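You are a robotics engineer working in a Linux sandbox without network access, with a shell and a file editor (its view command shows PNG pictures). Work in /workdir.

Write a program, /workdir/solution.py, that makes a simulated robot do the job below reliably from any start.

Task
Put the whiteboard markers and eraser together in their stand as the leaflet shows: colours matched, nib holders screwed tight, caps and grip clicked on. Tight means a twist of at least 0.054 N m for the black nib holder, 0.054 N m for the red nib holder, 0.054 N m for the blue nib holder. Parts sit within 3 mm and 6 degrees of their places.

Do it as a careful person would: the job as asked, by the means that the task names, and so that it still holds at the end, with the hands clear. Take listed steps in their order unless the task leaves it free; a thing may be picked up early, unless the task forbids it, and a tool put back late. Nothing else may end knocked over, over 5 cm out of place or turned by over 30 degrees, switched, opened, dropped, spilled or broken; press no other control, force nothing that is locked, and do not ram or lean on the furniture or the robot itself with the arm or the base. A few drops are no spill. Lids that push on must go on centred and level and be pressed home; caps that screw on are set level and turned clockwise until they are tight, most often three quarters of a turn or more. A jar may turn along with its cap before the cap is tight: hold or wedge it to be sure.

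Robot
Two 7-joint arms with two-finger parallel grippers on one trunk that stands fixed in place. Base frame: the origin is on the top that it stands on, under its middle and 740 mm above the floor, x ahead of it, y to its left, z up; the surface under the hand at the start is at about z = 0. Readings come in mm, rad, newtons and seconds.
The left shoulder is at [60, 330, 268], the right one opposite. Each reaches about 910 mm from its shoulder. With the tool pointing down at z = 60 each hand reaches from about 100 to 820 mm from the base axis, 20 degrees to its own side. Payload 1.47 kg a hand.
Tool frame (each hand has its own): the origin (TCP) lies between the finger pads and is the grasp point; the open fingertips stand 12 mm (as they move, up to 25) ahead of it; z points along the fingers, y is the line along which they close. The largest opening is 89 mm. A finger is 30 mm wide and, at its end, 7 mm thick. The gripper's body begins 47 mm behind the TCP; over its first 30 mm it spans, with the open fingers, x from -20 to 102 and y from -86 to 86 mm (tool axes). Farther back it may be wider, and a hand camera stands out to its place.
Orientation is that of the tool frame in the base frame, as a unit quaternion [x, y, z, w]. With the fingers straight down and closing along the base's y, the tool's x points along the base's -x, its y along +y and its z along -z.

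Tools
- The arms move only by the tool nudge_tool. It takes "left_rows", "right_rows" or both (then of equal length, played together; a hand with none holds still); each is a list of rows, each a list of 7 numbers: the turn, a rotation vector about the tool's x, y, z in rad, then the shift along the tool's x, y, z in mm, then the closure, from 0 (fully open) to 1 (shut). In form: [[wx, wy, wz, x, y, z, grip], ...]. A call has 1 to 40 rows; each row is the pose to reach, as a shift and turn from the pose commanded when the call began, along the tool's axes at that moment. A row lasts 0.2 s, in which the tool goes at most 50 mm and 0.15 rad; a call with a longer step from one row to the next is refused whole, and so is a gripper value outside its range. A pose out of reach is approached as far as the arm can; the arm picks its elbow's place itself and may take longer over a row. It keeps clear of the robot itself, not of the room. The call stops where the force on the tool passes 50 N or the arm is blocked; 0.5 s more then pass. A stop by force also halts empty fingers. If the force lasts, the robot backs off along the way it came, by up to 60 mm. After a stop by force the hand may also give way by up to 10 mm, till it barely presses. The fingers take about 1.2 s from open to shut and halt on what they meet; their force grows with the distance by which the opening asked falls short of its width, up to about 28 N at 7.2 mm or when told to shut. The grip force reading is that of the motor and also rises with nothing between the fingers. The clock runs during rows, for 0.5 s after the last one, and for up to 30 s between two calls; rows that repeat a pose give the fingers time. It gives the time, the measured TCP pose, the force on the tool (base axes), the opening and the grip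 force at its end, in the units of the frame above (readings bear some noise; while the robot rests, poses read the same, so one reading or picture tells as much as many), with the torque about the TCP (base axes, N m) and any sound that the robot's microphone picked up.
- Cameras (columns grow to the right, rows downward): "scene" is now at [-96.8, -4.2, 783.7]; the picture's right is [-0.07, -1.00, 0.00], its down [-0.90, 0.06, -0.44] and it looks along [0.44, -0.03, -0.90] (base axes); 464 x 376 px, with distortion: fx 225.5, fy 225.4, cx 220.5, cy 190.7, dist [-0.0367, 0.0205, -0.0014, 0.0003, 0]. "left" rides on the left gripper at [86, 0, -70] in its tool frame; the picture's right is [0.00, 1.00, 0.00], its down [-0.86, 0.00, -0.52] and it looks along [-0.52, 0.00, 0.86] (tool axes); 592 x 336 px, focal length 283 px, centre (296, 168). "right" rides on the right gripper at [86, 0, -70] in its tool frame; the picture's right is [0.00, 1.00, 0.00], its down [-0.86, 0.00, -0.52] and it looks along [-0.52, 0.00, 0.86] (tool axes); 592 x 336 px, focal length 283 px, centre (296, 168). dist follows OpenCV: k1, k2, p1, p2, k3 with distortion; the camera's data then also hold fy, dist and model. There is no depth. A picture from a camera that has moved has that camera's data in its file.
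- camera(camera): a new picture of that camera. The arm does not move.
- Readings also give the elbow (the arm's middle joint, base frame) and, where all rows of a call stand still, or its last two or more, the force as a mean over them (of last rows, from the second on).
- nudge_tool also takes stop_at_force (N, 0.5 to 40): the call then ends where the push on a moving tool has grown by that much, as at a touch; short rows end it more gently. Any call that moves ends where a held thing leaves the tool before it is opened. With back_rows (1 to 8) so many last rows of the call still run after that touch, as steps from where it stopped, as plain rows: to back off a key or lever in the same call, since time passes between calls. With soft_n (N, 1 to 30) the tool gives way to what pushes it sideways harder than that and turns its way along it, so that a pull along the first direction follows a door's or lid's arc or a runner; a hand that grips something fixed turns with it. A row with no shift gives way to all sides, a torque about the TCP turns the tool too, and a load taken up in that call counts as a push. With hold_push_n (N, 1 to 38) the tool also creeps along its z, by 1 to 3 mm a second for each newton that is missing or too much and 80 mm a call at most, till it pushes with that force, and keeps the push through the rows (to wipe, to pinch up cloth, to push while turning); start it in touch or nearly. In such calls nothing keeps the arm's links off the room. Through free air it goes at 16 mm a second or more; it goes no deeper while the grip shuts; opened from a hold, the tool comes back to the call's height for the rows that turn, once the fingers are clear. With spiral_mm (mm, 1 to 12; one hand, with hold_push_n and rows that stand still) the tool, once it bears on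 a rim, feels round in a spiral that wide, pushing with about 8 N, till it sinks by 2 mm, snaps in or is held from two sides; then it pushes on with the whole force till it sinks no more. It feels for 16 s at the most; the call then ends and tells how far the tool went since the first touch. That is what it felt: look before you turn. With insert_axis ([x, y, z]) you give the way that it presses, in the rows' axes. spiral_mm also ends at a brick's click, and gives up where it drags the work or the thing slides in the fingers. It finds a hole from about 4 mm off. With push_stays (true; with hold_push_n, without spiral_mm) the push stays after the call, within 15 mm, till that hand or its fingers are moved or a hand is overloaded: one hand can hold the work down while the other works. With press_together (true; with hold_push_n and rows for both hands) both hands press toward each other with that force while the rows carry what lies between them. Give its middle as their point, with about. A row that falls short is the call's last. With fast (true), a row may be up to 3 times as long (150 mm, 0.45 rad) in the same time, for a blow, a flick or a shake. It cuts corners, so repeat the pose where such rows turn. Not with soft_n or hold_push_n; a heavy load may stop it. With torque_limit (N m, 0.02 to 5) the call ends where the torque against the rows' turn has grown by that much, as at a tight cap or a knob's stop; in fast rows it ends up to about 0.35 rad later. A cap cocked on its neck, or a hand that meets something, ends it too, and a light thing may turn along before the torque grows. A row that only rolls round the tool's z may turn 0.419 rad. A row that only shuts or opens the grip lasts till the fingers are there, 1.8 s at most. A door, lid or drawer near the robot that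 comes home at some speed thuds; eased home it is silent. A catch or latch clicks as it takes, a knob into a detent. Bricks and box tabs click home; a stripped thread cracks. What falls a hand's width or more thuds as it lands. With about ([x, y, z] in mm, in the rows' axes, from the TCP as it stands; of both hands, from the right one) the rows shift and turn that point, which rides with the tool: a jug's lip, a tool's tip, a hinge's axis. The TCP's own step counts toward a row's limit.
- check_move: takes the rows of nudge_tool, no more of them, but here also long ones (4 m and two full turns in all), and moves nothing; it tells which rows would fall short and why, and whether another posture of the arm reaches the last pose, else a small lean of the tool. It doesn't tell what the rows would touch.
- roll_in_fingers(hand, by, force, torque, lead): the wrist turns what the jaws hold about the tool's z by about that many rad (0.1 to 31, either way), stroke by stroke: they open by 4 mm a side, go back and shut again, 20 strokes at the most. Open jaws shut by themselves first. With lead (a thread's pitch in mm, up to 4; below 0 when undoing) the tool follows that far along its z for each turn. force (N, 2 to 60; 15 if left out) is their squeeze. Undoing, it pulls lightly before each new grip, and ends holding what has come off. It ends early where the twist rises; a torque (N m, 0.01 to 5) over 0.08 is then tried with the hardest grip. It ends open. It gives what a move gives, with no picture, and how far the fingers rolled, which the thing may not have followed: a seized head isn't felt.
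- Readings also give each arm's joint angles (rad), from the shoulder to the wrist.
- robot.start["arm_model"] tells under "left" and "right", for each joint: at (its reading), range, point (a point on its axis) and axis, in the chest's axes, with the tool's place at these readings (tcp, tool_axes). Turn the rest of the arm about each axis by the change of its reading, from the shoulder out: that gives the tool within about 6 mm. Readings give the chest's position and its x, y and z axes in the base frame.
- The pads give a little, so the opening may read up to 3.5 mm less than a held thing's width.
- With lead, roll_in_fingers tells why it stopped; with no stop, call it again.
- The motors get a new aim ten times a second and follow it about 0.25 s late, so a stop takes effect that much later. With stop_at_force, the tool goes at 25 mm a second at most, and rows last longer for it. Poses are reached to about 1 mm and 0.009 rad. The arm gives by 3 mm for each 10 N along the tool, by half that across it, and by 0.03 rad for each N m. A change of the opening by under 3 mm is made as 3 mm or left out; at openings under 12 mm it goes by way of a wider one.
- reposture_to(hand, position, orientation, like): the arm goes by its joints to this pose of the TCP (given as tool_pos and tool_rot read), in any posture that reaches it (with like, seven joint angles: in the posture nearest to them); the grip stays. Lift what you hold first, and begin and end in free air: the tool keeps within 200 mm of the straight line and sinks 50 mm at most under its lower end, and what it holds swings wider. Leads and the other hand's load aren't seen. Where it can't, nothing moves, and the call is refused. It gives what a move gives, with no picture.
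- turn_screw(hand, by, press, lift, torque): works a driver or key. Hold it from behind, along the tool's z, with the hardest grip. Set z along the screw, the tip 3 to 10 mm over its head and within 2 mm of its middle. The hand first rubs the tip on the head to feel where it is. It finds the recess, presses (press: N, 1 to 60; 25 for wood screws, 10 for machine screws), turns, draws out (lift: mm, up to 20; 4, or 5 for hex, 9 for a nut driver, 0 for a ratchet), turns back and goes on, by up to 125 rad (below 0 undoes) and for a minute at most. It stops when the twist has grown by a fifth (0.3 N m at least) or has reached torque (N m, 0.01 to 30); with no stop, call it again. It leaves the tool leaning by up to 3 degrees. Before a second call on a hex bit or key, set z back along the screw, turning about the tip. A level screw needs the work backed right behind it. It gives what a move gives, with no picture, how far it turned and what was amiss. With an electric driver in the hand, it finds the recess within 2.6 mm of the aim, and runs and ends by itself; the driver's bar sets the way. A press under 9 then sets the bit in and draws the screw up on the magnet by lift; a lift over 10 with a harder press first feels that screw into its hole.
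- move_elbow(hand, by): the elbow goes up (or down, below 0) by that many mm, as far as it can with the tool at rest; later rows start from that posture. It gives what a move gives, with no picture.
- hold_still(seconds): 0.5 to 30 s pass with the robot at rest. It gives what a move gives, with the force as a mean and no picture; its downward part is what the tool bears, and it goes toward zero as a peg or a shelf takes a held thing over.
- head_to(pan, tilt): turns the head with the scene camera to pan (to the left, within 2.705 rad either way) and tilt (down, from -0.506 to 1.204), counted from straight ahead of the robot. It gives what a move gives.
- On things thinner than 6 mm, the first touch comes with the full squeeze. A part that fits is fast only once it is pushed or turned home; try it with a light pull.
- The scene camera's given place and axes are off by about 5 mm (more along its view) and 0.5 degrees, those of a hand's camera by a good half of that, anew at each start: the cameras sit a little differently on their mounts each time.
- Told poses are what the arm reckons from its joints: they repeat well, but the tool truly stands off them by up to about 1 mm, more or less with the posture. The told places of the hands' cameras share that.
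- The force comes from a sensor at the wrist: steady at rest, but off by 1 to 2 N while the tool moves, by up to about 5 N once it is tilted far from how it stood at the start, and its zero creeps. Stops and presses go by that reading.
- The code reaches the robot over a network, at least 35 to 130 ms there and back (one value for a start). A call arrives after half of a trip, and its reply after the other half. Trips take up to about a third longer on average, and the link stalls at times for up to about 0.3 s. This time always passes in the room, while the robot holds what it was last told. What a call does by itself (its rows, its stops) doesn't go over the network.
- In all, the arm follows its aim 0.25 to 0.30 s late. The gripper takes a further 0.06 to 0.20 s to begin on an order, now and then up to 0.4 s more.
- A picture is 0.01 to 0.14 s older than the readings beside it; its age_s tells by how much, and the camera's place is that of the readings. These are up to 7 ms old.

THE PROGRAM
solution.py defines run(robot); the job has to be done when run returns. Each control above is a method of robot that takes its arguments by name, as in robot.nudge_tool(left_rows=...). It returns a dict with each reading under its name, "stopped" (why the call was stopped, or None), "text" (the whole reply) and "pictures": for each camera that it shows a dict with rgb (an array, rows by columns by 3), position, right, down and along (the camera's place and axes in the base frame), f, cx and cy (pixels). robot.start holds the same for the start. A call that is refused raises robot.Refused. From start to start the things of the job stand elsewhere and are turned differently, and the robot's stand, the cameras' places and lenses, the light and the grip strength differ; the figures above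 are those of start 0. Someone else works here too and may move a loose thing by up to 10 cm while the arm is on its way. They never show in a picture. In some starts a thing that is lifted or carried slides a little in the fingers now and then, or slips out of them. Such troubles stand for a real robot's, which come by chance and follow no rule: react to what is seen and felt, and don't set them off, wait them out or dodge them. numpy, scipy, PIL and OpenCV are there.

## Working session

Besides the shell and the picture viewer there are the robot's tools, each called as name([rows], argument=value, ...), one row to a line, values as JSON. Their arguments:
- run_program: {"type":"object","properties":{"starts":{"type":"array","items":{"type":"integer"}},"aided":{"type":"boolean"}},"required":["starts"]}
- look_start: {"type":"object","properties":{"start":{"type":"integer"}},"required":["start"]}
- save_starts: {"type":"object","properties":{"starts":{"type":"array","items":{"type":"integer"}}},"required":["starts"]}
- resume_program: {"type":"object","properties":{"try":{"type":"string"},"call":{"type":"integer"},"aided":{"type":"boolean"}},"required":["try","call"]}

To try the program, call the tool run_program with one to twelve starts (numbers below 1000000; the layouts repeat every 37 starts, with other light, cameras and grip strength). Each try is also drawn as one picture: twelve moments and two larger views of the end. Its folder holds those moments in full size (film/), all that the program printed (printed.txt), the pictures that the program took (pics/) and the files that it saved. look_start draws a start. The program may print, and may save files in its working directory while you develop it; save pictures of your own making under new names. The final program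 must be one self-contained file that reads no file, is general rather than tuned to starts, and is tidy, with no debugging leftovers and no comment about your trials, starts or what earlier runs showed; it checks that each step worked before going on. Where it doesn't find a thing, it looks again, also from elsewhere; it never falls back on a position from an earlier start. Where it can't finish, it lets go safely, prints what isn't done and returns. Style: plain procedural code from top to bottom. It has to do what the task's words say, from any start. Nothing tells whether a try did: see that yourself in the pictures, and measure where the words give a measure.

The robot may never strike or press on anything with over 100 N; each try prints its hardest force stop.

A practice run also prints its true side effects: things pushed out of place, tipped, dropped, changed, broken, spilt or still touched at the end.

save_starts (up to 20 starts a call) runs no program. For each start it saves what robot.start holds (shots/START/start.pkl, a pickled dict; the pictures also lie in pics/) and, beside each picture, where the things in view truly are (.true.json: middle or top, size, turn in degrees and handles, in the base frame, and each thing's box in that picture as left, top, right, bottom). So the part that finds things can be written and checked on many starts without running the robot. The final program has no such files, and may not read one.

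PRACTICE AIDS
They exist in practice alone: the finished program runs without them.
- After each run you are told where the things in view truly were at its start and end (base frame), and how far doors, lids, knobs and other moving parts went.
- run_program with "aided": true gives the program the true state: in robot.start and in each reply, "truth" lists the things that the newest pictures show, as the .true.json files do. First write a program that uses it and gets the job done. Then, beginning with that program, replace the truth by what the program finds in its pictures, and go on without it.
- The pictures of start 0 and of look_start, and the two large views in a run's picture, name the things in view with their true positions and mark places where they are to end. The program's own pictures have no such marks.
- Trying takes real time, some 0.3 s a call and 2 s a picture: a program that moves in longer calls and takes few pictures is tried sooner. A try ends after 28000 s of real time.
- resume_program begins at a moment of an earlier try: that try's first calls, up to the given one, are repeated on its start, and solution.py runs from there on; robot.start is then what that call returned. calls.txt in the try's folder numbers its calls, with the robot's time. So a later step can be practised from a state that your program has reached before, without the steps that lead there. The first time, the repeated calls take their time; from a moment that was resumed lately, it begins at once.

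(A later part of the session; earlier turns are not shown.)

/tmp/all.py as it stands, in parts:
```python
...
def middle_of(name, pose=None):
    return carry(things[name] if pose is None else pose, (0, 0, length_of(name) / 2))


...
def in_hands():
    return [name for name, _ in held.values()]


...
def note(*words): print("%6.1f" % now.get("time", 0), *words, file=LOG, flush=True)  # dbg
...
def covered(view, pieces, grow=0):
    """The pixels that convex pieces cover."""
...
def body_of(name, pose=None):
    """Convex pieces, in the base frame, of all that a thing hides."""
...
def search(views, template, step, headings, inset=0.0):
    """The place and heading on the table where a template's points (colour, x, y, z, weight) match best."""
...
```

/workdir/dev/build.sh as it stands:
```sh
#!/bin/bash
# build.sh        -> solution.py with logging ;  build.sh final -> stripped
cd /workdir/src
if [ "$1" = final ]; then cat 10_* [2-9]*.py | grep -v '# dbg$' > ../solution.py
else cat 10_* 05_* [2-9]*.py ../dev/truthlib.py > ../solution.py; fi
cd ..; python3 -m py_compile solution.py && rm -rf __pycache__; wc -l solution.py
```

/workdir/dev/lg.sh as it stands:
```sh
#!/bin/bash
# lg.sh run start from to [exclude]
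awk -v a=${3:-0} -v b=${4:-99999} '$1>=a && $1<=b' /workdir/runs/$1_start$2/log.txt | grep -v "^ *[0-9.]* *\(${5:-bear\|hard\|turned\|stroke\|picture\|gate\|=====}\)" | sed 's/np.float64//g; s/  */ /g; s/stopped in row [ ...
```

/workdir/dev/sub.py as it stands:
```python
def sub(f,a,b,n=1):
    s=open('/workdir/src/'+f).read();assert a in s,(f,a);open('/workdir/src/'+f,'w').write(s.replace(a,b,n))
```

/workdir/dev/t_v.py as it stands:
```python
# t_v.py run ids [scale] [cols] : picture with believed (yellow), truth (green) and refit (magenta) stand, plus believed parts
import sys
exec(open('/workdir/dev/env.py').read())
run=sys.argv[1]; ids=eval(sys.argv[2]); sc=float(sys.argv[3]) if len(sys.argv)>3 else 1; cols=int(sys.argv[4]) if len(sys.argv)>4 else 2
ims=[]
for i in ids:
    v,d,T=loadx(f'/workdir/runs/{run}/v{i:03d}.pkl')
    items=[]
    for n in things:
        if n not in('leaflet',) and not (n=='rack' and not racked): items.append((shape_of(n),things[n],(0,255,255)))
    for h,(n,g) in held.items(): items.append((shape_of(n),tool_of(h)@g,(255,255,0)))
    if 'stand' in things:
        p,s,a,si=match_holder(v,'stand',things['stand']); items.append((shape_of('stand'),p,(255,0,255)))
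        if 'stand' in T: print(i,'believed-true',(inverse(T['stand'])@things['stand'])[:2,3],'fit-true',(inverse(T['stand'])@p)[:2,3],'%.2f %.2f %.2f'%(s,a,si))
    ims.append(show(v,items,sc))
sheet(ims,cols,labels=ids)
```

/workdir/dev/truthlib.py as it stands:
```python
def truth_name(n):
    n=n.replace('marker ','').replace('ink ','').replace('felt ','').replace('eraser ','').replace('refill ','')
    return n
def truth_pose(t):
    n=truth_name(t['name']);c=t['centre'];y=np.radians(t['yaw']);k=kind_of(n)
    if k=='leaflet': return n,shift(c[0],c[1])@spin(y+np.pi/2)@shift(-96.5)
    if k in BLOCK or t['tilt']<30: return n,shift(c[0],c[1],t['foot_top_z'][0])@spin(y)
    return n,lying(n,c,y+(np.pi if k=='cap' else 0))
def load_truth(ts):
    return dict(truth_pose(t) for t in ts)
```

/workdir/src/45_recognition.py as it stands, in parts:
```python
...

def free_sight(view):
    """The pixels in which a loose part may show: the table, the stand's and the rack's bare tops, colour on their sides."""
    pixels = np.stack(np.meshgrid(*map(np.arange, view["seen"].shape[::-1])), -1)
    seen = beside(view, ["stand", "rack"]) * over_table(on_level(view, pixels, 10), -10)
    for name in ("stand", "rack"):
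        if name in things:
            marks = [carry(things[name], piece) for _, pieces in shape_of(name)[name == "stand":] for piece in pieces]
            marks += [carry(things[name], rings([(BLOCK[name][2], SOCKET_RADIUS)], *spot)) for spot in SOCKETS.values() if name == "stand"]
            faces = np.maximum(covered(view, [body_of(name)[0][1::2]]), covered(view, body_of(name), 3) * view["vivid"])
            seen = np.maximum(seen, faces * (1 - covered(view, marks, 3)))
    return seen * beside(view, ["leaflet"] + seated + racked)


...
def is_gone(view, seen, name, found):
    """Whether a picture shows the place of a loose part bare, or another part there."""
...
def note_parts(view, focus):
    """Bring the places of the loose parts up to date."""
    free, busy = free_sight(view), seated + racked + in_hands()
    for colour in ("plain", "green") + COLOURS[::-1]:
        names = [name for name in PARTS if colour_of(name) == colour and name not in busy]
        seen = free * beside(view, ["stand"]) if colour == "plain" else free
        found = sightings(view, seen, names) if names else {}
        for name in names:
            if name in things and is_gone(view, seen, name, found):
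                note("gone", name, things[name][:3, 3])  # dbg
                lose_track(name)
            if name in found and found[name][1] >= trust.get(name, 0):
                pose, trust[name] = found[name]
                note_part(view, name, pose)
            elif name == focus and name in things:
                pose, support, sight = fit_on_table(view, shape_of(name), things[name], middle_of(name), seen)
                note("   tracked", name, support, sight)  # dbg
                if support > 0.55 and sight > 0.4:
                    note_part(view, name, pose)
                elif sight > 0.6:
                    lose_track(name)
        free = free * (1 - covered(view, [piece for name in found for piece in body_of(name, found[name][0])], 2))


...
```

```bash
cd /workdir; awk '$1>76 && $1<110' runs/032_start31/log.txt | grep picture | tr '\n' ' '; python dev/t_v.py 032_start31 "[11,12,13,14,15,16]" 0.85 3
```

```text
  81.8 picture 8 right   88.6 picture 9 right   93.0 picture 10 right   95.8 picture 11 right  100.2 picture 12 right  103.6 picture 13 right  108.2 picture 14 right 11 believed-true [-0.21  0.67] fit-true [-0.4  -0.62] 0.99 0.99 0.37
12 believed-true [-0.4  -0.62] fit-true [-0.09  0.43] 0.99 1.00 0.52
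13 believed-true [-0.4  -0.62] fit-true [-0.27  0.48] 0.99 1.00 1.00
14 believed-true [-0.4  -0.62] fit-true [0.54 0.44] 0.92 0.98 0.47
15 believed-true [-0.4  -0.62] fit-true [0.15 0.4 ] 0.93 1.00 0.51
16 believed-true [0.15 0.4 ] fit-true [0.04 0.57] 0.99 1.00 0.72
```

View /workdir/view/a.png

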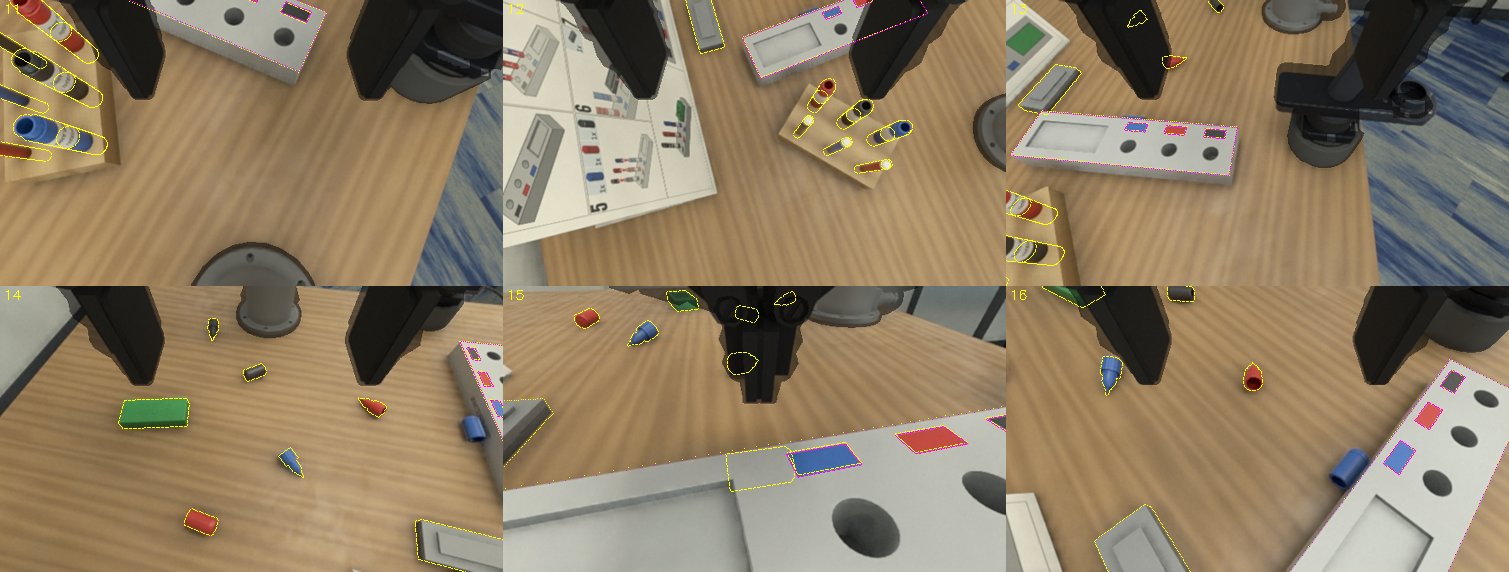

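```bash
cd /workdir; python - <<'E'
exec(open('/workdir/dev/sub.py').read())
sub('45_recognition.py','''    free, busy = free_sight(view), seated + racked + in_hands()
''','''    free, busy = free_sight(view), seated + racked + in_hands()
    tops = covered(view, [top_of(name) for name in ("stand", "rack") if name in things])
''')
sub('45_recognition.py','''            if name in things and is_gone(view, seen, name, found):''','''            open_to = seen * (1 - tops) if name in things and middle_of(name)[2] < 30 else seen
            if name in things and is_gone(view, open_to, name, found):''')
sub('45_recognition.py','things[name], middle_of(name), seen)\n                note("   tracked"','things[name], middle_of(name), open_to)\n                note("   tracked"')
sub('45_recognition.py','covered(view, [body_of(name)[0][1::2]])','covered(view, [top_of(name)])')
sub('45_recognition.py','''def free_sight(view):''','''def top_of(name):
    return body_of(name)[0][1::2]


def free_sight(view):''')
E
dev/build.sh; cat dev/sum.sh
```

```text
2066 solution.py
#!/bin/bash
# sum.sh run : only the unusual lines of every start of a run
for d in /workdir/runs/$1_start*; do echo "--- $(basename $d) pics $(ls $d/v*.pkl | wc -l) taps $(grep -c ' tap ' $d/log.txt) finds $(grep -c ' find ' $d/log.txt)"
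grep -E "calibrate [a-z]* 0\.[0-6]|LOST|SHORT|NOT IN|LAST|moved|touched|returned| lost |gone|refused|not arr|off the way|no way|laid|FINAL|screwed.*False|None \(|\* .*stopped" $d/log.txt | sed 's/np.float64//g; s/  */ /g; s/stopped in row [0-9]* //; s/; the commanded pose is now the measured one//; s/nudge_tool//' | cut -c1-${W:-100} | head -${N:-14}
grep -E " (felt|down|press) " $d/log.txt | sed -E 's/\[ */[/g; s/  */ /g; s/nib holder/nib/; s/(black|red|blue) //' | awk '{ if($2=="felt") printf "f%s%s ", $4, ($3=="True"?"":"!"); else if($2=="down") {gsub(/\]/,"",$7); printf "%s%.0f ", substr($3,1,3), $7} else {gsub(/\]/,"",$6); printf "P%.0f ", $6} } END {print ""}' | cut -c1-400
done
```

run_program(starts=[51,52,55,56,57,58,59,62], aided=true)

```text
start 51: the program ran to its end; ended at 977 s after 631 calls; force stops 0; side effects: none; picture: runs/033_start51/film.png
truly, at the start (base frame, mm): marker stand middle [275.0, 50.0, 18.0], turned -90.0 degrees; black marker barrel middle [365.0, 273.0, 48.0], turned -92.0 degrees; black ink cartridge middle [419.0, 216.0, 49.0], turned -92.0 degrees; red marker barrel middle [363.0, 218.0, 48.0], turned -92.0 degrees; red ink cartridge middle [423.0, 326.0, 49.0], turned -92.0 degrees; blue marker barrel middle [367.0, 328.0, 48.0], turned -92.0 degrees; blue ink cartridge middle [421.0, 271.0, 49.0], turned -92.0 degrees; felt pad middle [79.0, -157.0, 9.0], turned -30.0 degrees; black nib holder middle [235.0, -183.0, 9.0], turned -152.0 degrees; black marker cap middle [202.0, 49.0, 11.0], turned 178.0 degrees; red nib holder middle [422.0, 63.0, 9.0], turned 152.0 degrees; red marker cap middle [352.0, -113.0, 11.0], turned -93.0 degrees; blue nib holder middle [358.0, -382.0, 9.0], turned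 -41.0 degrees; blue marker cap middle [434.0, -204.0, 11.0], turned -133.0 degrees; eraser grip middle [126.0, -44.0, 10.0], turned 88.0 degrees; refill rack middle [393.0, 272.0, 15.0], turned -92.0 degrees
truly, at the end (base frame, mm): marker stand middle [275.0, 50.0, 18.0], turned -90.0 degrees; black marker barrel middle [283.0, 170.0, 51.0], turned 95.0 degrees; red marker barrel middle [282.0, 112.0, 51.0], turned 91.0 degrees; blue marker barrel middle [283.0, 54.0, 51.0], turned 26.0 degrees; felt pad middle [275.0, -37.0, 40.0], turned 90.0 degrees; black marker cap middle [283.0, 170.0, 123.0], turned 172.0 degrees; red marker cap middle [282.0, 112.0, 123.0], turned -34.0 degrees; blue nib holder middle [283.0, 54.0, 110.0], turned 124.0 degrees; blue marker cap middle [283.0, 54.0, 123.0], turned -41.0 degrees; eraser grip middle [275.0, -37.0, 55.0], turned 90.0 degrees
The markers and the eraser are together in their stand.

start 52: the program ran to its end; ended at 1265 s after 842 calls; force stops 0; side effects: none; picture: runs/033_start52/film.png
truly, at the start (base frame, mm): marker stand middle [270.0, 80.0, 18.0], turned -88.0 degrees; black marker barrel middle [227.0, 392.0, 48.0], turned -90.0 degrees; black ink cartridge middle [283.0, 337.0, 49.0], turned -90.0 degrees; red marker barrel middle [227.0, 337.0, 48.0], turned -90.0 degrees; red ink cartridge middle [283.0, 447.0, 49.0], turned -90.0 degrees; blue marker barrel middle [227.0, 447.0, 48.0], turned -90.0 degrees; blue ink cartridge middle [283.0, 392.0, 49.0], turned -90.0 degrees; felt pad middle [373.0, 173.0, 9.0], turned 114.0 degrees; black nib holder middle [124.0, 21.0, 9.0], turned 144.0 degrees; black marker cap middle [281.0, -215.0, 11.0], turned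 156.0 degrees; red nib holder middle [408.0, -167.0, 9.0], turned -104.0 degrees; red marker cap middle [453.0, -56.0, 11.0], turned 102.0 degrees; blue nib holder middle [384.0, -27.0, 9.0], turned -63.0 degrees; blue marker cap middle [176.0, -269.0, 11.0], turned 41.0 degrees; eraser grip middle [203.0, -177.0, 10.0], turned 108.0 degrees; leaflet middle [601.0, 226.0, 133.0], turned -99.0 degrees
truly, at the end (base frame, mm): marker stand middle [271.0, 80.0, 18.0], turned -88.0 degrees; black marker barrel middle [275.0, 200.0, 51.0], turned 39.0 degrees; red marker barrel middle [277.0, 142.0, 51.0], turned -157.0 degrees; blue marker barrel middle [279.0, 84.0, 51.0], turned 25.0 degrees; felt pad middle [274.0, -7.0, 40.0], turned 92.0 degrees; black marker cap middle [275.0, 200.0, 123.0], turned -174.0 degrees; red marker cap middle [277.0, 142.0, 123.0], turned -172.0 degrees; blue nib holder middle [279.0, 84.0, 110.0], turned 134.0 degrees; blue marker cap middle [279.0, 84.0, 123.0], turned 171.0 degrees; eraser grip middle [274.0, -7.0, 55.0], turned 92.0 degrees
The markers and the eraser are together in their stand.

start 55: the program ran to its end; ended at 984 s after 652 calls; force stops 0; side effects: none; picture: runs/033_start55/film.png
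truly, at the start (base frame, mm): marker stand middle [287.0, 88.0, 18.0], turned -82.0 degrees; black marker barrel middle [330.0, 410.0, 48.0], turned -60.0 degrees; black ink cartridge middle [406.0, 391.0, 49.0], turned -60.0 degrees; red marker barrel middle [358.0, 363.0, 48.0], turned -60.0 degrees; red ink cartridge middle [351.0, 486.0, 49.0], turned -60.0 degrees; blue marker barrel middle [302.0, 458.0, 48.0], turned -60.0 degrees; blue ink cartridge middle [378.0, 439.0, 49.0], turned -60.0 degrees; felt pad middle [399.0, -54.0, 9.0], turned 74.0 degrees; black nib holder middle [187.0, -32.0, 9.0], turned 118.0 degrees; black marker cap middle [508.0, -232.0, 11.0], turned 152.0 degrees; red nib holder middle [183.0, -182.0, 9.0], turned -46.0 degrees; red marker cap middle [318.0, -113.0, 11.0], turned -111.0 degrees; blue nib holder middle [392.0, 185.0, 9.0], turned 148.0 degrees; blue marker cap middle [404.0, 35.0, 11.0], turned -75.0 degrees; eraser grip middle [138.0, 124.0, 10.0], turned -143.0 degrees; leaflet middle [620.0, 109.0, 133.0], turned -102.0 degrees
truly, at the end (base frame, mm): marker stand middle [287.0, 88.0, 18.0], turned -82.0 degrees; black marker barrel middle [279.0, 209.0, 51.0], turned 90.0 degrees; red marker barrel middle [287.0, 151.0, 51.0], turned 133.0 degrees; blue marker barrel middle [294.0, 93.0, 51.0], turned 120.0 degrees; felt pad middle [298.0, 0.0, 40.0], turned 98.0 degrees; black marker cap middle [279.0, 209.0, 123.0], turned 172.0 degrees; red marker cap middle [287.0, 151.0, 123.0], turned 175.0 degrees; blue nib holder middle [294.0, 93.0, 110.0], turned 155.0 degrees; blue marker cap middle [294.0, 93.0, 123.0], turned -39.0 degrees; eraser grip middle [298.0, 0.0, 55.0], turned 97.0 degrees
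The markers and the eraser are together in their stand.

start 56: the program ran to its end; ended at 1093 s after 708 calls; force stops 0; side effects: none; picture: runs/033_start56/film.png
truly, at the start (base frame, mm): marker stand middle [264.0, -157.0, 18.0], turned -89.0 degrees; black marker barrel middle [364.0, 155.0, 48.0], turned -102.0 degrees; black ink cartridge middle [407.0, 90.0, 49.0], turned -102.0 degrees; red marker barrel middle [353.0, 101.0, 48.0], turned -102.0 degrees; red ink cartridge middle [430.0, 197.0, 49.0], turned -102.0 degrees; blue marker barrel middle [375.0, 209.0, 48.0], turned -102.0 degrees; blue ink cartridge middle [419.0, 144.0, 49.0], turned -102.0 degrees; felt pad middle [398.0, -167.0, 9.0], turned 3.0 degrees; black nib holder middle [361.0, -248.0, 9.0], turned -166.0 degrees; black marker cap middle [225.0, -350.0, 11.0], turned 38.0 degrees; red nib holder middle [155.0, -78.0, 9.0], turned 117.0 degrees; red marker cap middle [404.0, -331.0, 11.0], turned 65.0 degrees; blue marker cap middle [186.0, -189.0, 11.0], turned 99.0 degrees; eraser grip middle [298.0, -457.0, 10.0], turned 104.0 degrees; leaflet middle [587.0, -20.0, 133.0], turned -94.0 degrees; refill rack middle [391.0, 149.0, 15.0], turned -102.0 degrees
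truly, at the end (base frame, mm): marker stand middle [264.0, -157.0, 18.0], turned -89.0 degrees; black marker barrel middle [271.0, -37.0, 51.0], turned 77.0 degrees; red marker barrel middle [271.0, -95.0, 51.0], turned 71.0 degrees; blue marker barrel middle [272.0, -153.0, 51.0], turned 17.0 degrees; felt pad middle [265.0, -245.0, 40.0], turned -89.0 degrees; black marker cap middle [271.0, -37.0, 123.0], turned -22.0 degrees; red marker cap middle [271.0, -95.0, 123.0], turned 151.0 degrees; blue nib holder middle [272.0, -153.0, 110.0], turned 151.0 degrees; blue marker cap middle [272.0, -153.0, 123.0], turned 172.0 degrees; eraser grip middle [265.0, -245.0, 55.0], turned 90.0 degrees
The markers and the eraser are together in their stand.

start 57: the program ran to its end; ended at 1363 s after 885 calls; force stops 0; side effects: none; picture: runs/033_start57/film.png
truly, at the start (base frame, mm): marker stand middle [306.0, 43.0, 18.0], turned -94.0 degrees; black marker barrel middle [315.0, 407.0, 48.0], turned -95.0 degrees; black ink cartridge middle [366.0, 348.0, 49.0], turned -95.0 degrees; red marker barrel middle [310.0, 353.0, 48.0], turned -95.0 degrees; red ink cartridge middle [375.0, 458.0, 49.0], turned -95.0 degrees; blue marker barrel middle [319.0, 462.0, 48.0], turned -95.0 degrees; blue ink cartridge middle [371.0, 403.0, 49.0], turned -95.0 degrees; felt pad middle [178.0, 25.0, 9.0], turned -135.0 degrees; black nib holder middle [413.0, -13.0, 9.0], turned -69.0 degrees; black marker cap middle [273.0, -321.0, 11.0], turned -169.0 degrees; red nib holder middle [190.0, 213.0, 9.0], turned -38.0 degrees; red marker cap middle [537.0, -224.0, 11.0], turned -133.0 degrees; blue nib holder middle [307.0, -248.0, 9.0], turned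 90.0 degrees; blue marker cap middle [174.0, -251.0, 11.0], turned 135.0 degrees; eraser grip middle [425.0, -152.0, 10.0], turned -153.0 degrees; leaflet middle [609.0, 45.0, 133.0], turned -92.0 degrees
truly, at the end (base frame, mm): marker stand middle [306.0, 43.0, 18.0], turned -94.0 degrees; black marker barrel middle [323.0, 161.0, 51.0], turned 32.0 degrees; red marker barrel middle [319.0, 104.0, 51.0], turned 33.0 degrees; blue marker barrel middle [315.0, 46.0, 51.0], turned 41.0 degrees; felt pad middle [299.0, -46.0, 40.0], turned 86.0 degrees; black marker cap middle [323.0, 161.0, 123.0], turned -36.0 degrees; red marker cap middle [319.0, 104.0, 123.0], turned -172.0 degrees; blue marker cap middle [315.0, 46.0, 123.0], turned -169.0 degrees; eraser grip middle [299.0, -46.0, 55.0], turned 86.0 degrees
The markers and the eraser are together in their stand.

start 58: the program ran to its end; ended at 1029 s after 681 calls; force stops 0; side effects: none; picture: runs/033_start58/film.png
truly, at the start (base frame, mm): marker stand middle [273.0, 163.0, 18.0], turned 13.0 degrees; black marker barrel middle [285.0, 341.0, 48.0], turned -82.0 degrees; black ink cartridge middle [348.0, 295.0, 49.0], turned -82.0 degrees; red marker barrel middle [293.0, 287.0, 48.0], turned -82.0 degrees; red ink cartridge middle [332.0, 404.0, 49.0], turned -82.0 degrees; blue marker barrel middle [277.0, 395.0, 48.0], turned -82.0 degrees; blue ink cartridge middle [340.0, 349.0, 49.0], turned -82.0 degrees; felt pad middle [313.0, 12.0, 9.0], turned 161.0 degrees; black nib holder middle [433.0, -281.0, 9.0], turned 164.0 degrees; black marker cap middle [429.0, 38.0, 11.0], turned -43.0 degrees; red nib holder middle [179.0, -109.0, 9.0], turned -123.0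 degrees; red marker cap middle [329.0, -206.0, 11.0], turned -170.0 degrees; blue nib holder middle [256.0, -251.0, 9.0], turned -58.0 degrees; blue marker cap middle [482.0, -127.0, 11.0], turned -38.0 degrees; eraser grip middle [351.0, -106.0, 10.0], turned -162.0 degrees; leaflet middle [599.0, 197.0, 133.0], turned -94.0 degrees
truly, at the end (base frame, mm): marker stand middle [273.0, 163.0, 18.0], turned 13.0 degrees; black marker barrel middle [155.0, 144.0, 51.0], turned 179.0 degrees; red marker barrel middle [211.0, 157.0, 51.0], turned 140.0 degrees; red ink cartridge middle [211.0, 156.0, 56.0], turned 118.0 degrees; black nib holder middle [155.0, 144.0, 110.0], turned 176.0 degrees; black marker cap middle [155.0, 144.0, 123.0], turned -50.0 degrees; red nib holder middle [211.0, 157.0, 110.0], turned -139.0 degrees; red marker cap middle [211.0, 157.0, 123.0], turned -46.0 degrees; blue marker cap middle [268.0, 170.0, 123.0], turned -48.0 degrees; eraser grip middle [359.0, 182.0, 55.0], turned -167.0 degrees
The markers and the eraser are together in their stand.

start 59: the program ran to its end; ended at 1681 s after 984 calls; force stops 0; side effects: none; picture: runs/033_start59/film.png
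truly, at the start (base frame, mm): marker stand middle [227.0, 92.0, 18.0], turned -87.0 degrees; black ink cartridge middle [354.0, 346.0, 49.0], turned -92.0 degrees; red marker barrel middle [298.0, 348.0, 48.0], turned -92.0 degrees; red ink cartridge middle [358.0, 456.0, 49.0], turned -92.0 degrees; blue ink cartridge middle [356.0, 401.0, 49.0], turned -92.0 degrees; felt pad middle [393.0, -83.0, 9.0], turned -97.0 degrees; black nib holder middle [278.0, -146.0, 9.0], turned -47.0 degrees; black marker cap middle [239.0, -357.0, 11.0], turned -61.0 degrees; red nib holder middle [309.0, 36.0, 9.0], turned 72.0 degrees; red marker cap middle [149.0, -116.0, 11.0], turned -161.0 degrees; blue nib holder middle [18.0, -148.0, 9.0], turned 45.0 degrees; blue marker cap middle [102.0, 107.0, 11.0], turned -40.0 degrees; eraser grip middle [359.0, -226.0, 10.0], turned 107.0 degrees; leaflet middle [561.0, 221.0, 133.0], turned -95.0 degrees; refill rack middle [328.0, 402.0, 15.0], turned -92.0 degrees
truly, at the end (base frame, mm): marker stand middle [227.0, 92.0, 18.0], turned -87.0 degrees; black marker barrel middle [228.0, 212.0, 51.0], turned 36.0 degrees; red marker barrel middle [476.0, 151.0, 10.0], turned -178.0 degrees; red ink cartridge middle [358.0, 455.0, 49.0], turned -92.0 degrees; blue marker barrel middle [235.0, 96.0, 51.0], turned 32.0 degrees; felt pad middle [232.0, 5.0, 40.0], turned -87.0 degrees; black marker cap middle [228.0, 212.0, 123.0], turned 34.0 degrees; red nib holder middle [309.0, 36.0, 9.0], turned 72.0 degrees; red marker cap middle [149.0, -116.0, 11.0], turned -161.0 degrees; blue nib holder middle [235.0, 96.0, 110.0], turned 168.0 degrees; blue marker cap middle [235.0, 96.0, 123.0], turned -29.0 degrees; eraser grip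 middle [232.0, 5.0, 55.0], turned 93.0 degrees
Not done: red barrel, red cartridge, red nib holder, red cap

start 62: the program ran to its end; ended at 1095 s after 680 calls; force stops 0; side effects: none; picture: runs/033_start62/film.png
truly, at the start (base frame, mm): marker stand middle [275.0, 250.0, 18.0], turned -90.0 degrees; black marker barrel middle [170.0, 509.0, 48.0], turned -96.0 degrees; black ink cartridge middle [221.0, 448.0, 49.0], turned -96.0 degrees; red marker barrel middle [165.0, 454.0, 48.0], turned -96.0 degrees; red ink cartridge middle [231.0, 558.0, 49.0], turned -96.0 degrees; blue marker barrel middle [176.0, 563.0, 48.0], turned -96.0 degrees; blue ink cartridge middle [226.0, 503.0, 49.0], turned -96.0 degrees; felt pad middle [440.0, 270.0, 9.0], turned -66.0 degrees; black nib holder middle [244.0, -37.0, 9.0], turned 167.0 degrees; black marker cap middle [151.0, -54.0, 11.0], turned 143.0 degrees; red nib holder middle [167.0, 115.0, 9.0], turned -39.0 degrees; red marker cap middle [145.0, 175.0, 11.0], turned 148.0 degrees; blue nib holder middle [389.0, 148.0, 9.0], turned 34.0 degrees; blue marker cap middle [439.0, 6.0, 11.0], turned 143.0 degrees; eraser grip middle [353.0, 28.0, 10.0], turned 56.0 degrees; leaflet middle [630.0, 334.0, 133.0], turned -86.0 degrees
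truly, at the end (base frame, mm): marker stand middle [275.0, 250.0, 18.0], turned -90.0 degrees; black marker barrel middle [283.0, 370.0, 51.0], turned 49.0 degrees; red marker barrel middle [283.0, 312.0, 51.0], turned 74.0 degrees; blue marker barrel middle [283.0, 254.0, 51.0], turned 14.0 degrees; felt pad middle [276.0, 162.0, 40.0], turned -90.0 degrees; black marker cap middle [283.0, 370.0, 123.0], turned 79.0 degrees; red marker cap middle [283.0, 312.0, 123.0], turned -93.0 degrees; blue marker cap middle [283.0, 254.0, 123.0], turned -59.0 degrees; eraser grip middle [276.0, 162.0, 55.0], turned 90.0 degrees
The markers and the eraser are together in their stand.
```

```bash
cd /workdir; N=12 dev/sum.sh 033
```

```text
--- 033_start51 pics 50 taps 34 finds 3
 684.5 plan black cap None (0.0, (0.31), (0.62))
 716.0 laid black cap [430.37 5.21 10.5 ]
 976.4 FINAL ('', 12)
bar27 bar0 bar27 bar24 bar0 bar0 car0 car-0 car70 car-0 f0.5 nib1 nib-0 f0.3 nib-1 f-1.5 nib0 cap-3 P1 cap-1 P1 cap-2 P1 f0.8 pad-0 f0.1 gri0 P1 
--- 033_start52 pics 58 taps 126 finds 8
 0.0 calibrate left 0.66 [-1.62 -2.84 2.46]
 237.5 laid red barrel [560. -70. 0.]
 240.9 moved red barrel [560. -70. 0.] [591.12 -77.68 10.5 ]
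1058.5 plan blue cap None (0.0, (0.31), (0.56))
1102.0 laid blue cap [437.03 -52.25 10.5 ]
1265.0 FINAL ('', 12)
bar18 bar0 bar24 bar26 bar24 bar28 bar24 bar1 bar29 bar1 car-1 car70 car-0 car70 car1 f1.3 nib-0 f1.1 nib1 nib0 f1.6 nib2 nib0 cap2 P1 cap17 cap0 P1 cap-0 P1 f0.2 pad-1 f0.6 gri2 gri-0 P1 
--- 033_start55 pics 54 taps 24 finds 20
 983.9 FINAL ('', 12)
bar24 bar0 bar-0 bar27 bar-0 car0 car-0 car-0 f1.8 nib1 f2.4 nib0 f2.3 nib-1 cap0 P1 cap1 P1 cap1 P1 f0.0 pad4 pad-0 f-0.7 gri2 gri-0 P1 
--- 033_start56 pics 55 taps 44 finds 6
 270.7 refused reposture_to it found no way there; nothing moved
 270.7 off the way right None [ 0.74 -0.38 -0.46 2.56 1.65 0.24 -0.73] [ 1.36 -0.8 -1.15 2.76 2.18 -
 270.7 refused reposture_to it found no way there; nothing moved
 270.7 off the way right None [ 0.9 -0.49 -0.63 2.61 1.78 0.08 -0.52] [ 1.36 -0.8 -1.15 2.76 2.18 -0
 272.7 refused reposture_to it found no way there; nothing moved
 272.7 off the way right None [ 0.74 -0.38 -0.46 2.56 1.65 0.24 -0.73] [ 1.01 -0.57 -0.76 2.67 1.87 
 573.2 laid blue nib holder [217.79 98.38 14.79]
 758.1 laid black cap [388.88 -25.66 10.5 ]
1092.4 FINAL ('', 10)
bar-0 bar-0 bar-1 car-0 car70 car-1 car70 car0 f-0.8 nib0 f1.4 nib1 nib-0 f0.5 nib0 cap1 P2 cap15 cap-3 P2 cap-2 P1 f0.2 pad-0 f0.1 gri-0 P1 
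--- 033_start57 pics 80 taps 103 finds 18
 351.0 NOT IN PLACE black nib holder
 886.6 plan red cap None (0.0, (0.33), (0.58))
 917.2 laid red cap [434.2 127.04 10.5 ]
1031.4 laid red cap [436.6 127.68 10.5 ]
1221.2 laid blue cap [435.17 127.34 10.5 ]
1310.3 refused reposture_to it found no way there; nothing moved
1310.3 off the way right None [-0.76 -0.11 1.41 2.47 0.08 0.86 1.19] [-1.13 0.33 1.58 2.44 -0.49 0.7
1363.1 FINAL ('', 12)
bar-1 bar26 bar24 bar9 bar26 bar23 bar-0 car-1 car-1 car70 car0 f-6.0! nib6 nib0 f-6.2! nib6 nib0 nib-1 f-2.6 nib-0 f-1.2 nib-0 cap-3 P1 cap13 cap-4 cap21 cap13 cap-5 cap-5 cap-3 P1 cap-5 cap19 cap11 cap-5 cap-5 cap-4 P1 f0.2 pad4 pad-0 f-0.4 gri2 gri-0 P1 
--- 033_start58 pics 53 taps 71 finds 8
1029.2 FINAL ('', 13)
bar0 bar-1 bar23 bar27 bar25 bar22 bar6 car-0 car0 car0 f1.0 nib-0 f-1.3 nib1 nib-0 f0.8 nib-1 cap0 P2 cap-1 P1 cap-1 P1 f0.0 pad-0 f0.2 gri-0 P1 
--- 033_start59 pics 103 taps 178 finds 84
 410.6 NOT IN PLACE red barrel
 479.5 plan red barrel None (0.0, (0.52), (0.46))
 507.9 *  (right hand): the held thing left the tool []
 507.9 LOST red barrel [441.4 230.8 52.2]
 657.7 gone red cap [442.74 269.35 10.5 ]
 772.8 plan red barrel None (0.0, (0.37), (0.33))
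 978.1 no way left [-0.53 0.37 0.02 1.8 0.26 1.06 1.1 ] [ 0.61 -0.21 0.76 2.12 0.16 1.17 -0.63]
 978.1 not arrived left [ 0.61 -0.21 0.76 2.12 0.16 1.17 -0.63] [-0.53 0.37 0.02 1.8 0.26 1.06 1.1 ]
1562.5 touched pad [-0.1 -0.55 5.13] [-0.9 0.8 0.4]
1564.2 SHORT pad [ 0. -0.65 6.23]
1572.6 off the way right None [ 0.05 -0.01 -0.8 1.58 -0.05 1.46 -0.67] [-0.7 -0.01 -0.06 1.59 -0.04 
1588.2 gone pad [393.1 -81.85 -0. ]
bar0 bar28 bar26 bar26 bar24 bar23 bar21 bar19 bar18 bar16 bar14 bar13 bar28 bar0 car0 car-0 f1.8 nib-0 f3.1 nib0 cap0 P1 cap1 P1 f0.4 pad0 f0.4 gri-0 P2 
--- 033_start62 pics 55 taps 55 finds 15
 0.0 calibrate left 0.66 [ 1.98 -0.33 3.22]
 47.1 off the way left None [ 0.57 -0.02 1.16 1.48 0.03 1.68 -1.82] [ 1.19 -0.01 0.54 1.48 0.01 1.68
1095.2 FINAL ('', 10)
bar6 bar1 bar28 bar-0 car-1 car70 car-1 car70 car0 f1.3 nib1 f-1.6 nib1 f-1.3 nib1 nib-0 cap-2 P1 cap-3 P1 cap-4 P0 f0.6 pad4 pad-0 f0.2 gri2 gri-0 P0 
```

```bash
cd /workdir; W=120 dev/lg.sh 033 59 60 520 'bear\|hard\|turned\|stroke\|picture\|noted\|shade' | awk '/===== red barrel/{p=1} p' | awk '/ hold /{h++; if(h%6!=1) next} / tap /{t++; if(t%5!=1) next} {print}' | head -110
```

```text
 72.1 ===== red barrel
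 72.1 plan red barrel left (0.0, (0.52), (0.46))
 77.1 follow stand [ 0.23 -0.23] -0.1 sup 0.98 agr 0.98 sight 0.53 r 356 steep 0.53
 77.1 follow rack [ 0.98 -0.58] 0.2 sup 0.81 agr 0.99 sight 1.00 r 211 steep 0.93
 83.4 gripped red barrel left 21.3 [-0.58 -0.67 0.4 ] [-0.3 -0.6 -0.2]
 91.3 follow stand [ 0.12 -0.29] 0.0 sup 1.00 agr 1.00 sight 0.56 r 184 steep 0.92
 91.3 follow rack [ 0.38 -0.63] 0.1 sup 1.00 agr 1.00 sight 0.24 r 351 steep 0.50
 95.5 down barrel True [ 0.8 0.29 28.3 ] [0.2 0.6 1.2] 20.6
 96.6 tap 0.1 [232.9 153.6] [-1.8 0.5 7.1]
 105.1 tap -0.6 [234.1 152.5] [-2.2 1.1 6.8]
 108.5 hold red barrel [-1.61 -0.31 -0.6 ] 4 w 20.6 
 113.6 tap -1.4 [233.9 151.5] [-1.3 0.3 5.1]
 118.7 hold red barrel [-3.06 -0.42 -0.79] 7 w 20.6 
 122.1 tap -1.3 [232.7 150.8] [-1.1 0.9 5.3]
 128.9 hold red barrel [-3.04 -0.21 -0.48] 9 w 20.6 
 130.6 tap -1.2 [230.8 151.3] [-1.1 1.4 5.1]
 137.8 hold red barrel [-3.52 -0.83 -1.48] 11 w 20.6 
 137.8 down barrel True [ 1.6 -3.71 26.5 ] [-0.2 0.6 0.2] 20.6
 142.2 tap -0.2 [233.8 148.3] [0. 1.6 7.9]
 147.3 hold red barrel [-4.11 -0.56 -1.07] 14 w 20.6 
 150.7 tap -0.1 [232.4 147.6] [-1.8 1. 7.2]
 157.5 hold red barrel [-5.19 -0.46 -1.87] 16 w 20.6 
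 159.2 tap -0.1 [231.5 148.4] [-1.2 1.8 6.3]
 167.8 hold red barrel [-5.58 0.06 -2.66] 17 w 20.6 
 167.8 tap -0.2 [230.4 149.2] [-1.4 1.8 6.9]
 176.3 tap -0.5 [230.4 151.2] [-1.2 1.7 7. ]
 178.0 hold red barrel [-6.14 -0.89 -2.57] 20 w 20.6 
 181.6 follow stand [ 0.03 -0.15] -0.0 sup 1.00 agr 1.00 sight 0.54 r 184 steep 0.92
 181.6 follow rack [ 0.41 -0.81] 0.1 sup 1.00 agr 1.00 sight 0.25 r 358 steep 0.49
 185.0 hold red barrel [-5.65 -0.58 -2.63] 19 w 20.6 
 185.0 follow stand [0.05 0.29] 0.0 sup 1.00 agr 1.00 sight 0.56 r 185 steep 0.92
 185.0 follow rack [ 0.13 -0.5 ] 0.0 sup 1.00 agr 1.00 sight 0.25 r 351 steep 0.50
 190.3 down barrel True [-0.45 0.22 26. ] [0. 0.3 0.8] 20.6
 196.6 hold red barrel [-6.83 -0.22 -2.2 ] 21 w 20.6 
 198.3 tap -0.5 [227.7 155.2] [-0.9 1.2 7.4]
 206.8 hold red barrel [-7.04 -0.35 -3.01] 23 w 20.6 
 206.8 tap -1.1 [226.6 157. ] [-0.7 0.9 5.3]
 215.4 tap -1.4 [227.3 158.1] [0.8 1.8 4.3]
 217.1 hold red barrel [-7.23 0.06 -3.51] 24 w 20.6 
 224.0 tap -1.5 [228.4 158.8] [-0.7 0.4 2.9]
 226.6 hold red barrel [-7.67 0.01 -3.64] 25 w 20.6 
 227.7 down barrel True [-1.95 -2.48 24.1 ] [-0.3 0.1 -0.1] 20.6
 233.9 tap -0.6 [227.6 154.4] [-1. 1. 6.7]
 235.6 hold red barrel [-8.12 0.04 -3.7 ] 27 w 20.6 
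 242.4 tap -1.0 [228.8 154. ] [-1.4 0.5 5.9]
 245.7 hold red barrel [-8.24 -0.54 -4.19] 28 w 20.6 
 250.8 tap -1.4 [228.8 152.5] [-0.9 0.4 3.9]
 255.1 hold red barrel [-8.85 -0.22 -4.14] 29 w 20.6 
 256.2 down barrel True [-3.45 -5.08 22.7 ] [-0.2 0.1 0.4] 20.6
 260.7 tap -0.9 [225.6 149.2] [-0.6 0.3 6.3]
 264.1 hold red barrel [-8.96 -0.58 -4.37] 31 w 20.6 
 269.4 tap -1.7 [224.4 148.9] [-0.4 0.5 4.5]
 271.4 down barrel True [-3.65 -6.58 21. ] [ 0.1 -0.1 0.2] 20.6
 272.5 hold red barrel [-9.16 -0.81 -5.16] 33 w 20.6 
 279.2 tap -0.8 [223.4 148.9] [-0.6 1.1 6.1]
 282.6 hold red barrel [-10.15 -0.6 -5.76] 34 w 20.3 
 287.7 tap -1.2 [222.1 149.9] [-0.5 1.1 5.8]
 292.8 hold red barrel [-10.59 -0.61 -5.38] 35 w 20.3 
 296.6 down barrel True [-2.05 -7.18 19.1 ] [-0.1 0. -0.1] 20.3
 297.7 tap -0.2 [227.1 148.6] [-1.2 0.7 6. ]
 301.3 hold red barrel [-10.02 -0.15 -6.27] 37 w 20.3 
 306.4 tap -1.0 [227.2 148.4] [-1. 1. 5.9]
 311.6 hold red barrel [-9.79 -0.32 -5.85] 38 w 20.3 
 315.0 tap -1.3 [226.4 147.7] [-0.9 0.7 4.9]
 321.7 hold red barrel [-10.61 0.07 -6.16] 38 w 20.3 
 323.4 tap -1.6 [225.9 147.4] [-0.2 -0.2 3.1]
 325.5 down barrel True [-2.65 -8.08 17.5 ] [-0.2 0.5 0.5] 20.3
 330.0 hold red barrel [-10.78 -0.96 -6.93] 40 w 20.3 
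 333.4 tap -1.0 [225.4 147.3] [-0.9 0.8 6.8]
 340.2 hold red barrel [-10.81 -0.9 -6.74] 41 w 20.3 
 342.0 tap -1.5 [224.4 148.3] [-0.3 0.5 4.1]
 349.1 hold red barrel [-10.99 -0.54 -7.51] 42 w 20.3 
 349.9 follow stand [-0.11 0.07] 0.0 sup 1.00 agr 1.00 sight 0.53 r 180 steep 0.94
 349.9 follow rack [ 0.22 -0.46] -0.1 sup 1.00 agr 1.00 sight 0.23 r 357 steep 0.49
 352.4 follow stand [ 0.09 -0.06] 0.0 sup 1.00 agr 1.00 sight 0.55 r 184 steep 0.92
 352.4 follow rack [ 0.52 -0.71] 0.0 sup 1.00 agr 1.00 sight 0.25 r 351 steep 0.50
 358.5 down barrel True [ 0.5 -0.22 15.9 ] [-0.1 0.1 1. ] 20.3
 361.2 hold red barrel [-11.17 -1.01 -7.14] 42 w 20.3 
 361.2 tap -0.1 [236. 149.9] [0.5 0. 5.8]
 369.7 tap -0.9 [235.7 150.6] [-0.2 0.6 5.1]
 371.4 hold red barrel [-11.67 -0.89 -7.76] 43 w 20.3 
 378.2 tap -1.3 [236.1 151.3] [-0.9 1. 4.9]
 381.6 hold red barrel [-12.02 -0.31 -7.39] 43 w 20.3 
 387.1 down barrel True [ 0.2 -1.82 14.5 ] [-0.1 0.2 0.7] 20.3
 388.2 tap -0.3 [235.9 148.5] [-1.2 0.8 6.6]
 389.9 hold red barrel [-12.68 -0.41 -8.06] 44 w 20.3 
 396.7 tap -1.4 [236.1 148.7] [-1.3 1. 5.3]
 400.1 hold red barrel [-12.04 -0.18 -7.64] 46 w 20.3 
 405.2 tap -1.7 [236.1 148.1] [-0.4 0.5 4.7]
 407.2 down barrel True [ 0.9 -2.62 12.8 ] [-0.1 -0.1 0.3] 20.3
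 410.6 follow stand [-0.13 -0.08] -0.1 sup 1.00 agr 1.00 sight 0.73 r 220 steep 0.94
 410.6 follow rack [ 0.17 -0.59] -0.1 sup 0.88 agr 1.00 sight 0.42 r 373 steep 0.57
 410.6 shown red barrel 0.03
 410.6 NOT IN PLACE red barrel
 410.6 find 1 red barrel spot [275. 150. 10.] doubt 1671
 416.4 follow stand [ 0.61 -0.3 ] 0.1 sup 0.98 agr 1.00 sight 0.88 r 258 steep 0.73
 416.4 follow rack [2.1 0.08] -0.3 sup 0.86 agr 0.42 sight 0.07 r 417 steep 0.47
 416.4 shown red barrel 0.00
 416.4 find 1 red barrel spot [150. 175. 10.] doubt 1569
 435.9 follow stand [-1. -1.04] -0.1 sup 1.00 agr 1.00 sight 0.72 r 293 steep 0.78
 435.9 follow rack [ 1.34 -2.3 ] 0.3 sup 1.00 agr 1.00 sight 0.05 r 413 steep 0.57
 435.9 find 1 red barrel spot [325. -50. 10.] doubt 1496
 439.7 follow stand [-1.62 0.67] -0.1 sup 1.00 agr 1.00 sight 0.61 r 298 steep 0.97
 439.7 shown red barrel 0.00
 439.7 find 1 red barrel spot [125. 425. 10.] doubt 1359
 454.0 follow stand [4.73 1.51] 0.2 sup 0.96 agr 0.94 sight 0.31 r 593 steep 0.49
 454.0 follow rack [0.23 0.26] 0.1 sup 0.83 agr 0.95 sight 0.99 r 364 steep 0.82
 454.0 find 1 red barrel spot [175. 225. 10.] doubt 1177
 465.4 follow stand [ 2.37 -0.23] 0.1 sup 0.99 agr 1.00 sight 0.93 r 383 steep 0.75
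 465.4 follow rack [ 1.97 -1.49] 0.0 sup 0.88 agr 1.00 sight 0.44 r 558 steep 0.53
```

```bash
cd /workdir; cat > dev/t_bar.py <<'E'
import glob,re,sys,numpy as np
for f in sorted(sum([glob.glob('/workdir/runs/%s_*/log.txt'%r) for r in sys.argv[1:]],[])):
    out=[];cur=None
    for l in open(f):
        m=re.search(r'gripped (\w+) barrel (\w+) ([\d.]+) (\[.*?\])',l)
        if m: cur=dict(n=m[1][:3]+m[2][0],taps=0,tilt=0,first=None);out.append(cur);continue
        if 'gripped' in l: cur=None
        if cur is None: continue
        if ' tap ' in l: cur['taps']+=1
        m=re.search(r'hold \w+ barrel \[.*?\] (-?\d+)',l)
        if m: cur['tilt']=max(cur['tilt'],abs(int(m[1])))
        m=re.search(r'down barrel \w+ \[(.*?)\]',l)
        if m and cur['first'] is None: cur['first']=np.round(np.array(m[1].split(),float),1)
    print(f.split('/')[3][4:],' | '.join('%s %s t%d a%d'%(c['n'],'' if c['first'] is None else '%.1f,%.0f'%(np.hypot(*c['first'][:2]),c['first'][2]),c['taps'],c['tilt']) for c in out))
E
python3 dev/t_bar.py 028 029 030 033; cat dev/measure_hold_old.py
```

```text
start1 blar 0.7,28 t5 a0 | redr 0.6,27 t2 a0 | blur 0.5,28 t53 a3
start13 blar 0.9,28 t8 a0 | redr 0.3,27 t3 a0 | blur 0.3,28 t12 a0
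start17 blar 1.0,24 t4 a0 | redr 1.1,0 t0 a0 | blur 0.7,0 t0 a0
start30 blal 0.4,27 t5 a0 | redr 0.2,1 t0 a0 | blul 0.2,27 t7 a0
start34 blar 1.0,28 t3 a0 | redl 1.1,11 t0 a0 | blur 0.4,28 t3 a0
start8 blar 0.2,28 t8 a0 | redr 0.9,28 t8 a0 | blul 0.6,27 t2 a0
start1 blar 0.8,27 t1 a0 | redr 0.8,28 t4 a0 | blur 0.4,28 t53 a3
start23 blal 1.4,28 t9 a0 | redl 1.3,28 t14 a0 | blul 0.6,1 t0 a0
start24 blal 0.1,24 t1 a0 | redl 0.7,25 t6 a0 | blul 0.7,-1 t0 a0
start33 blar 0.9,3 t0 a0 | redr 0.4,28 t7 a0 | blur 0.9,24 t4 a0
start35 blal 0.7,0 t0 a0 | redl 0.5,26 t1 a0 | blul 0.5,26 t1 a0
start5 blal 0.7,23 t1 a0 | redl 0.8,27 t2 a0 | blul 0.7,27 t2 a0
start38 blar 0.4,26 t4 a0 | redl 0.6,26 t2 a0 | blur 0.4,27 t3 a0
start41 blal 0.3,1 t0 a0 | redl 0.5,24 t2 a0 | blul 0.4,-1 t0 a0
start43 blar 0.3,24 t5 a0 | redr 0.4,25 t2 a0 | blur 0.8,26 t1 a0
start44 blar 1.8,-0 t0 a0 | redr 0.4,24 t9 a0 | blul 0.2,24 t2 a0
start46 blar 0.4,0 t0 a0 | redr 0.4,-0 t0 a0 | blur 0.6,26 t1 a0
start47 blar 0.4,0 t0 a0 | redl 0.3,-0 t0 a0 | blur 0.4,-0 t0 a0
start48 blal 1.0,27 t4 a0 | redl 1.1,27 t60 a0 | blul 1.0,27 t1 a0
start49 blal 0.3,24 t3 a0 | redl 0.9,0 t0 a0 | blul 0.3,24 t5 a0
start51 blal 0.3,27 t1 a0 | redl 0.7,27 t2 a0 | blul 0.2,0 t0 a0
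start52 blar 0.9,18 t2 a0 | redr 0.9,24 t69 a28 | redr 0.4,28 t3 a0 | blul 0.6,29 t3 a0
start55 blal 0.3,24 t3 a0 | redl 0.6,-0 t0 a0 | blul 1.1,27 t1 a0
start56 blal 0.8,-0 t0 a0 | redl 0.5,-0 t0 a0 | blul 0.5,-1 t0 a0
start57 blal 0.7,-1 t0 a0 | redl 0.8,26 t4 a0 | blul 0.4,26 t3 a0
start58 blar 0.6,0 t0 a0 | redr 0.6,-1 t0 a0 | blul 0.3,23 t49 a4
start59 blal 0.2,0 t0 a0 | redl 0.9,28 t161 a47 | redr  t0 a0 | blul 0.6,28 t5 a0 | redr  t0 a0
start62 blal 0.8,6 t0 a0 | redl 0.7,1 t0 a0 | blul 0.5,28 t11 a0
def measure_hold(view):
    """See how far the part in the camera's own hand has slid or swung between the fingers."""
    hand = view["camera"]
    (name, grasp), tool = held[hand], tool_of(hand)
    pivot = tool @ shift(z=fingertips(width_of(hand)) - 8)
    fits = [fit(view, shape_of(name), tool @ grasp, pivot, (4, 0, 4, 0, 0.03, 0), spans=spans)
            for spans in ((5, 3, 2, 2), (20, 12, 8, 5, 3, 2, 2))]
    pose, support, sight = max(fits, key=lambda result: result[1])
    note("   measured", name, (inverse(tool) @ pose - grasp)[:3, 3], "%.1f" % np.degrees(turn_between(tool @ grasp, pose)[1]), [np.round(result[1:], 2) for result in fits])  # dbg
    if support > 0.5 and sight > 0.25:
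        held[hand] = name, inverse(tool) @ pose
```

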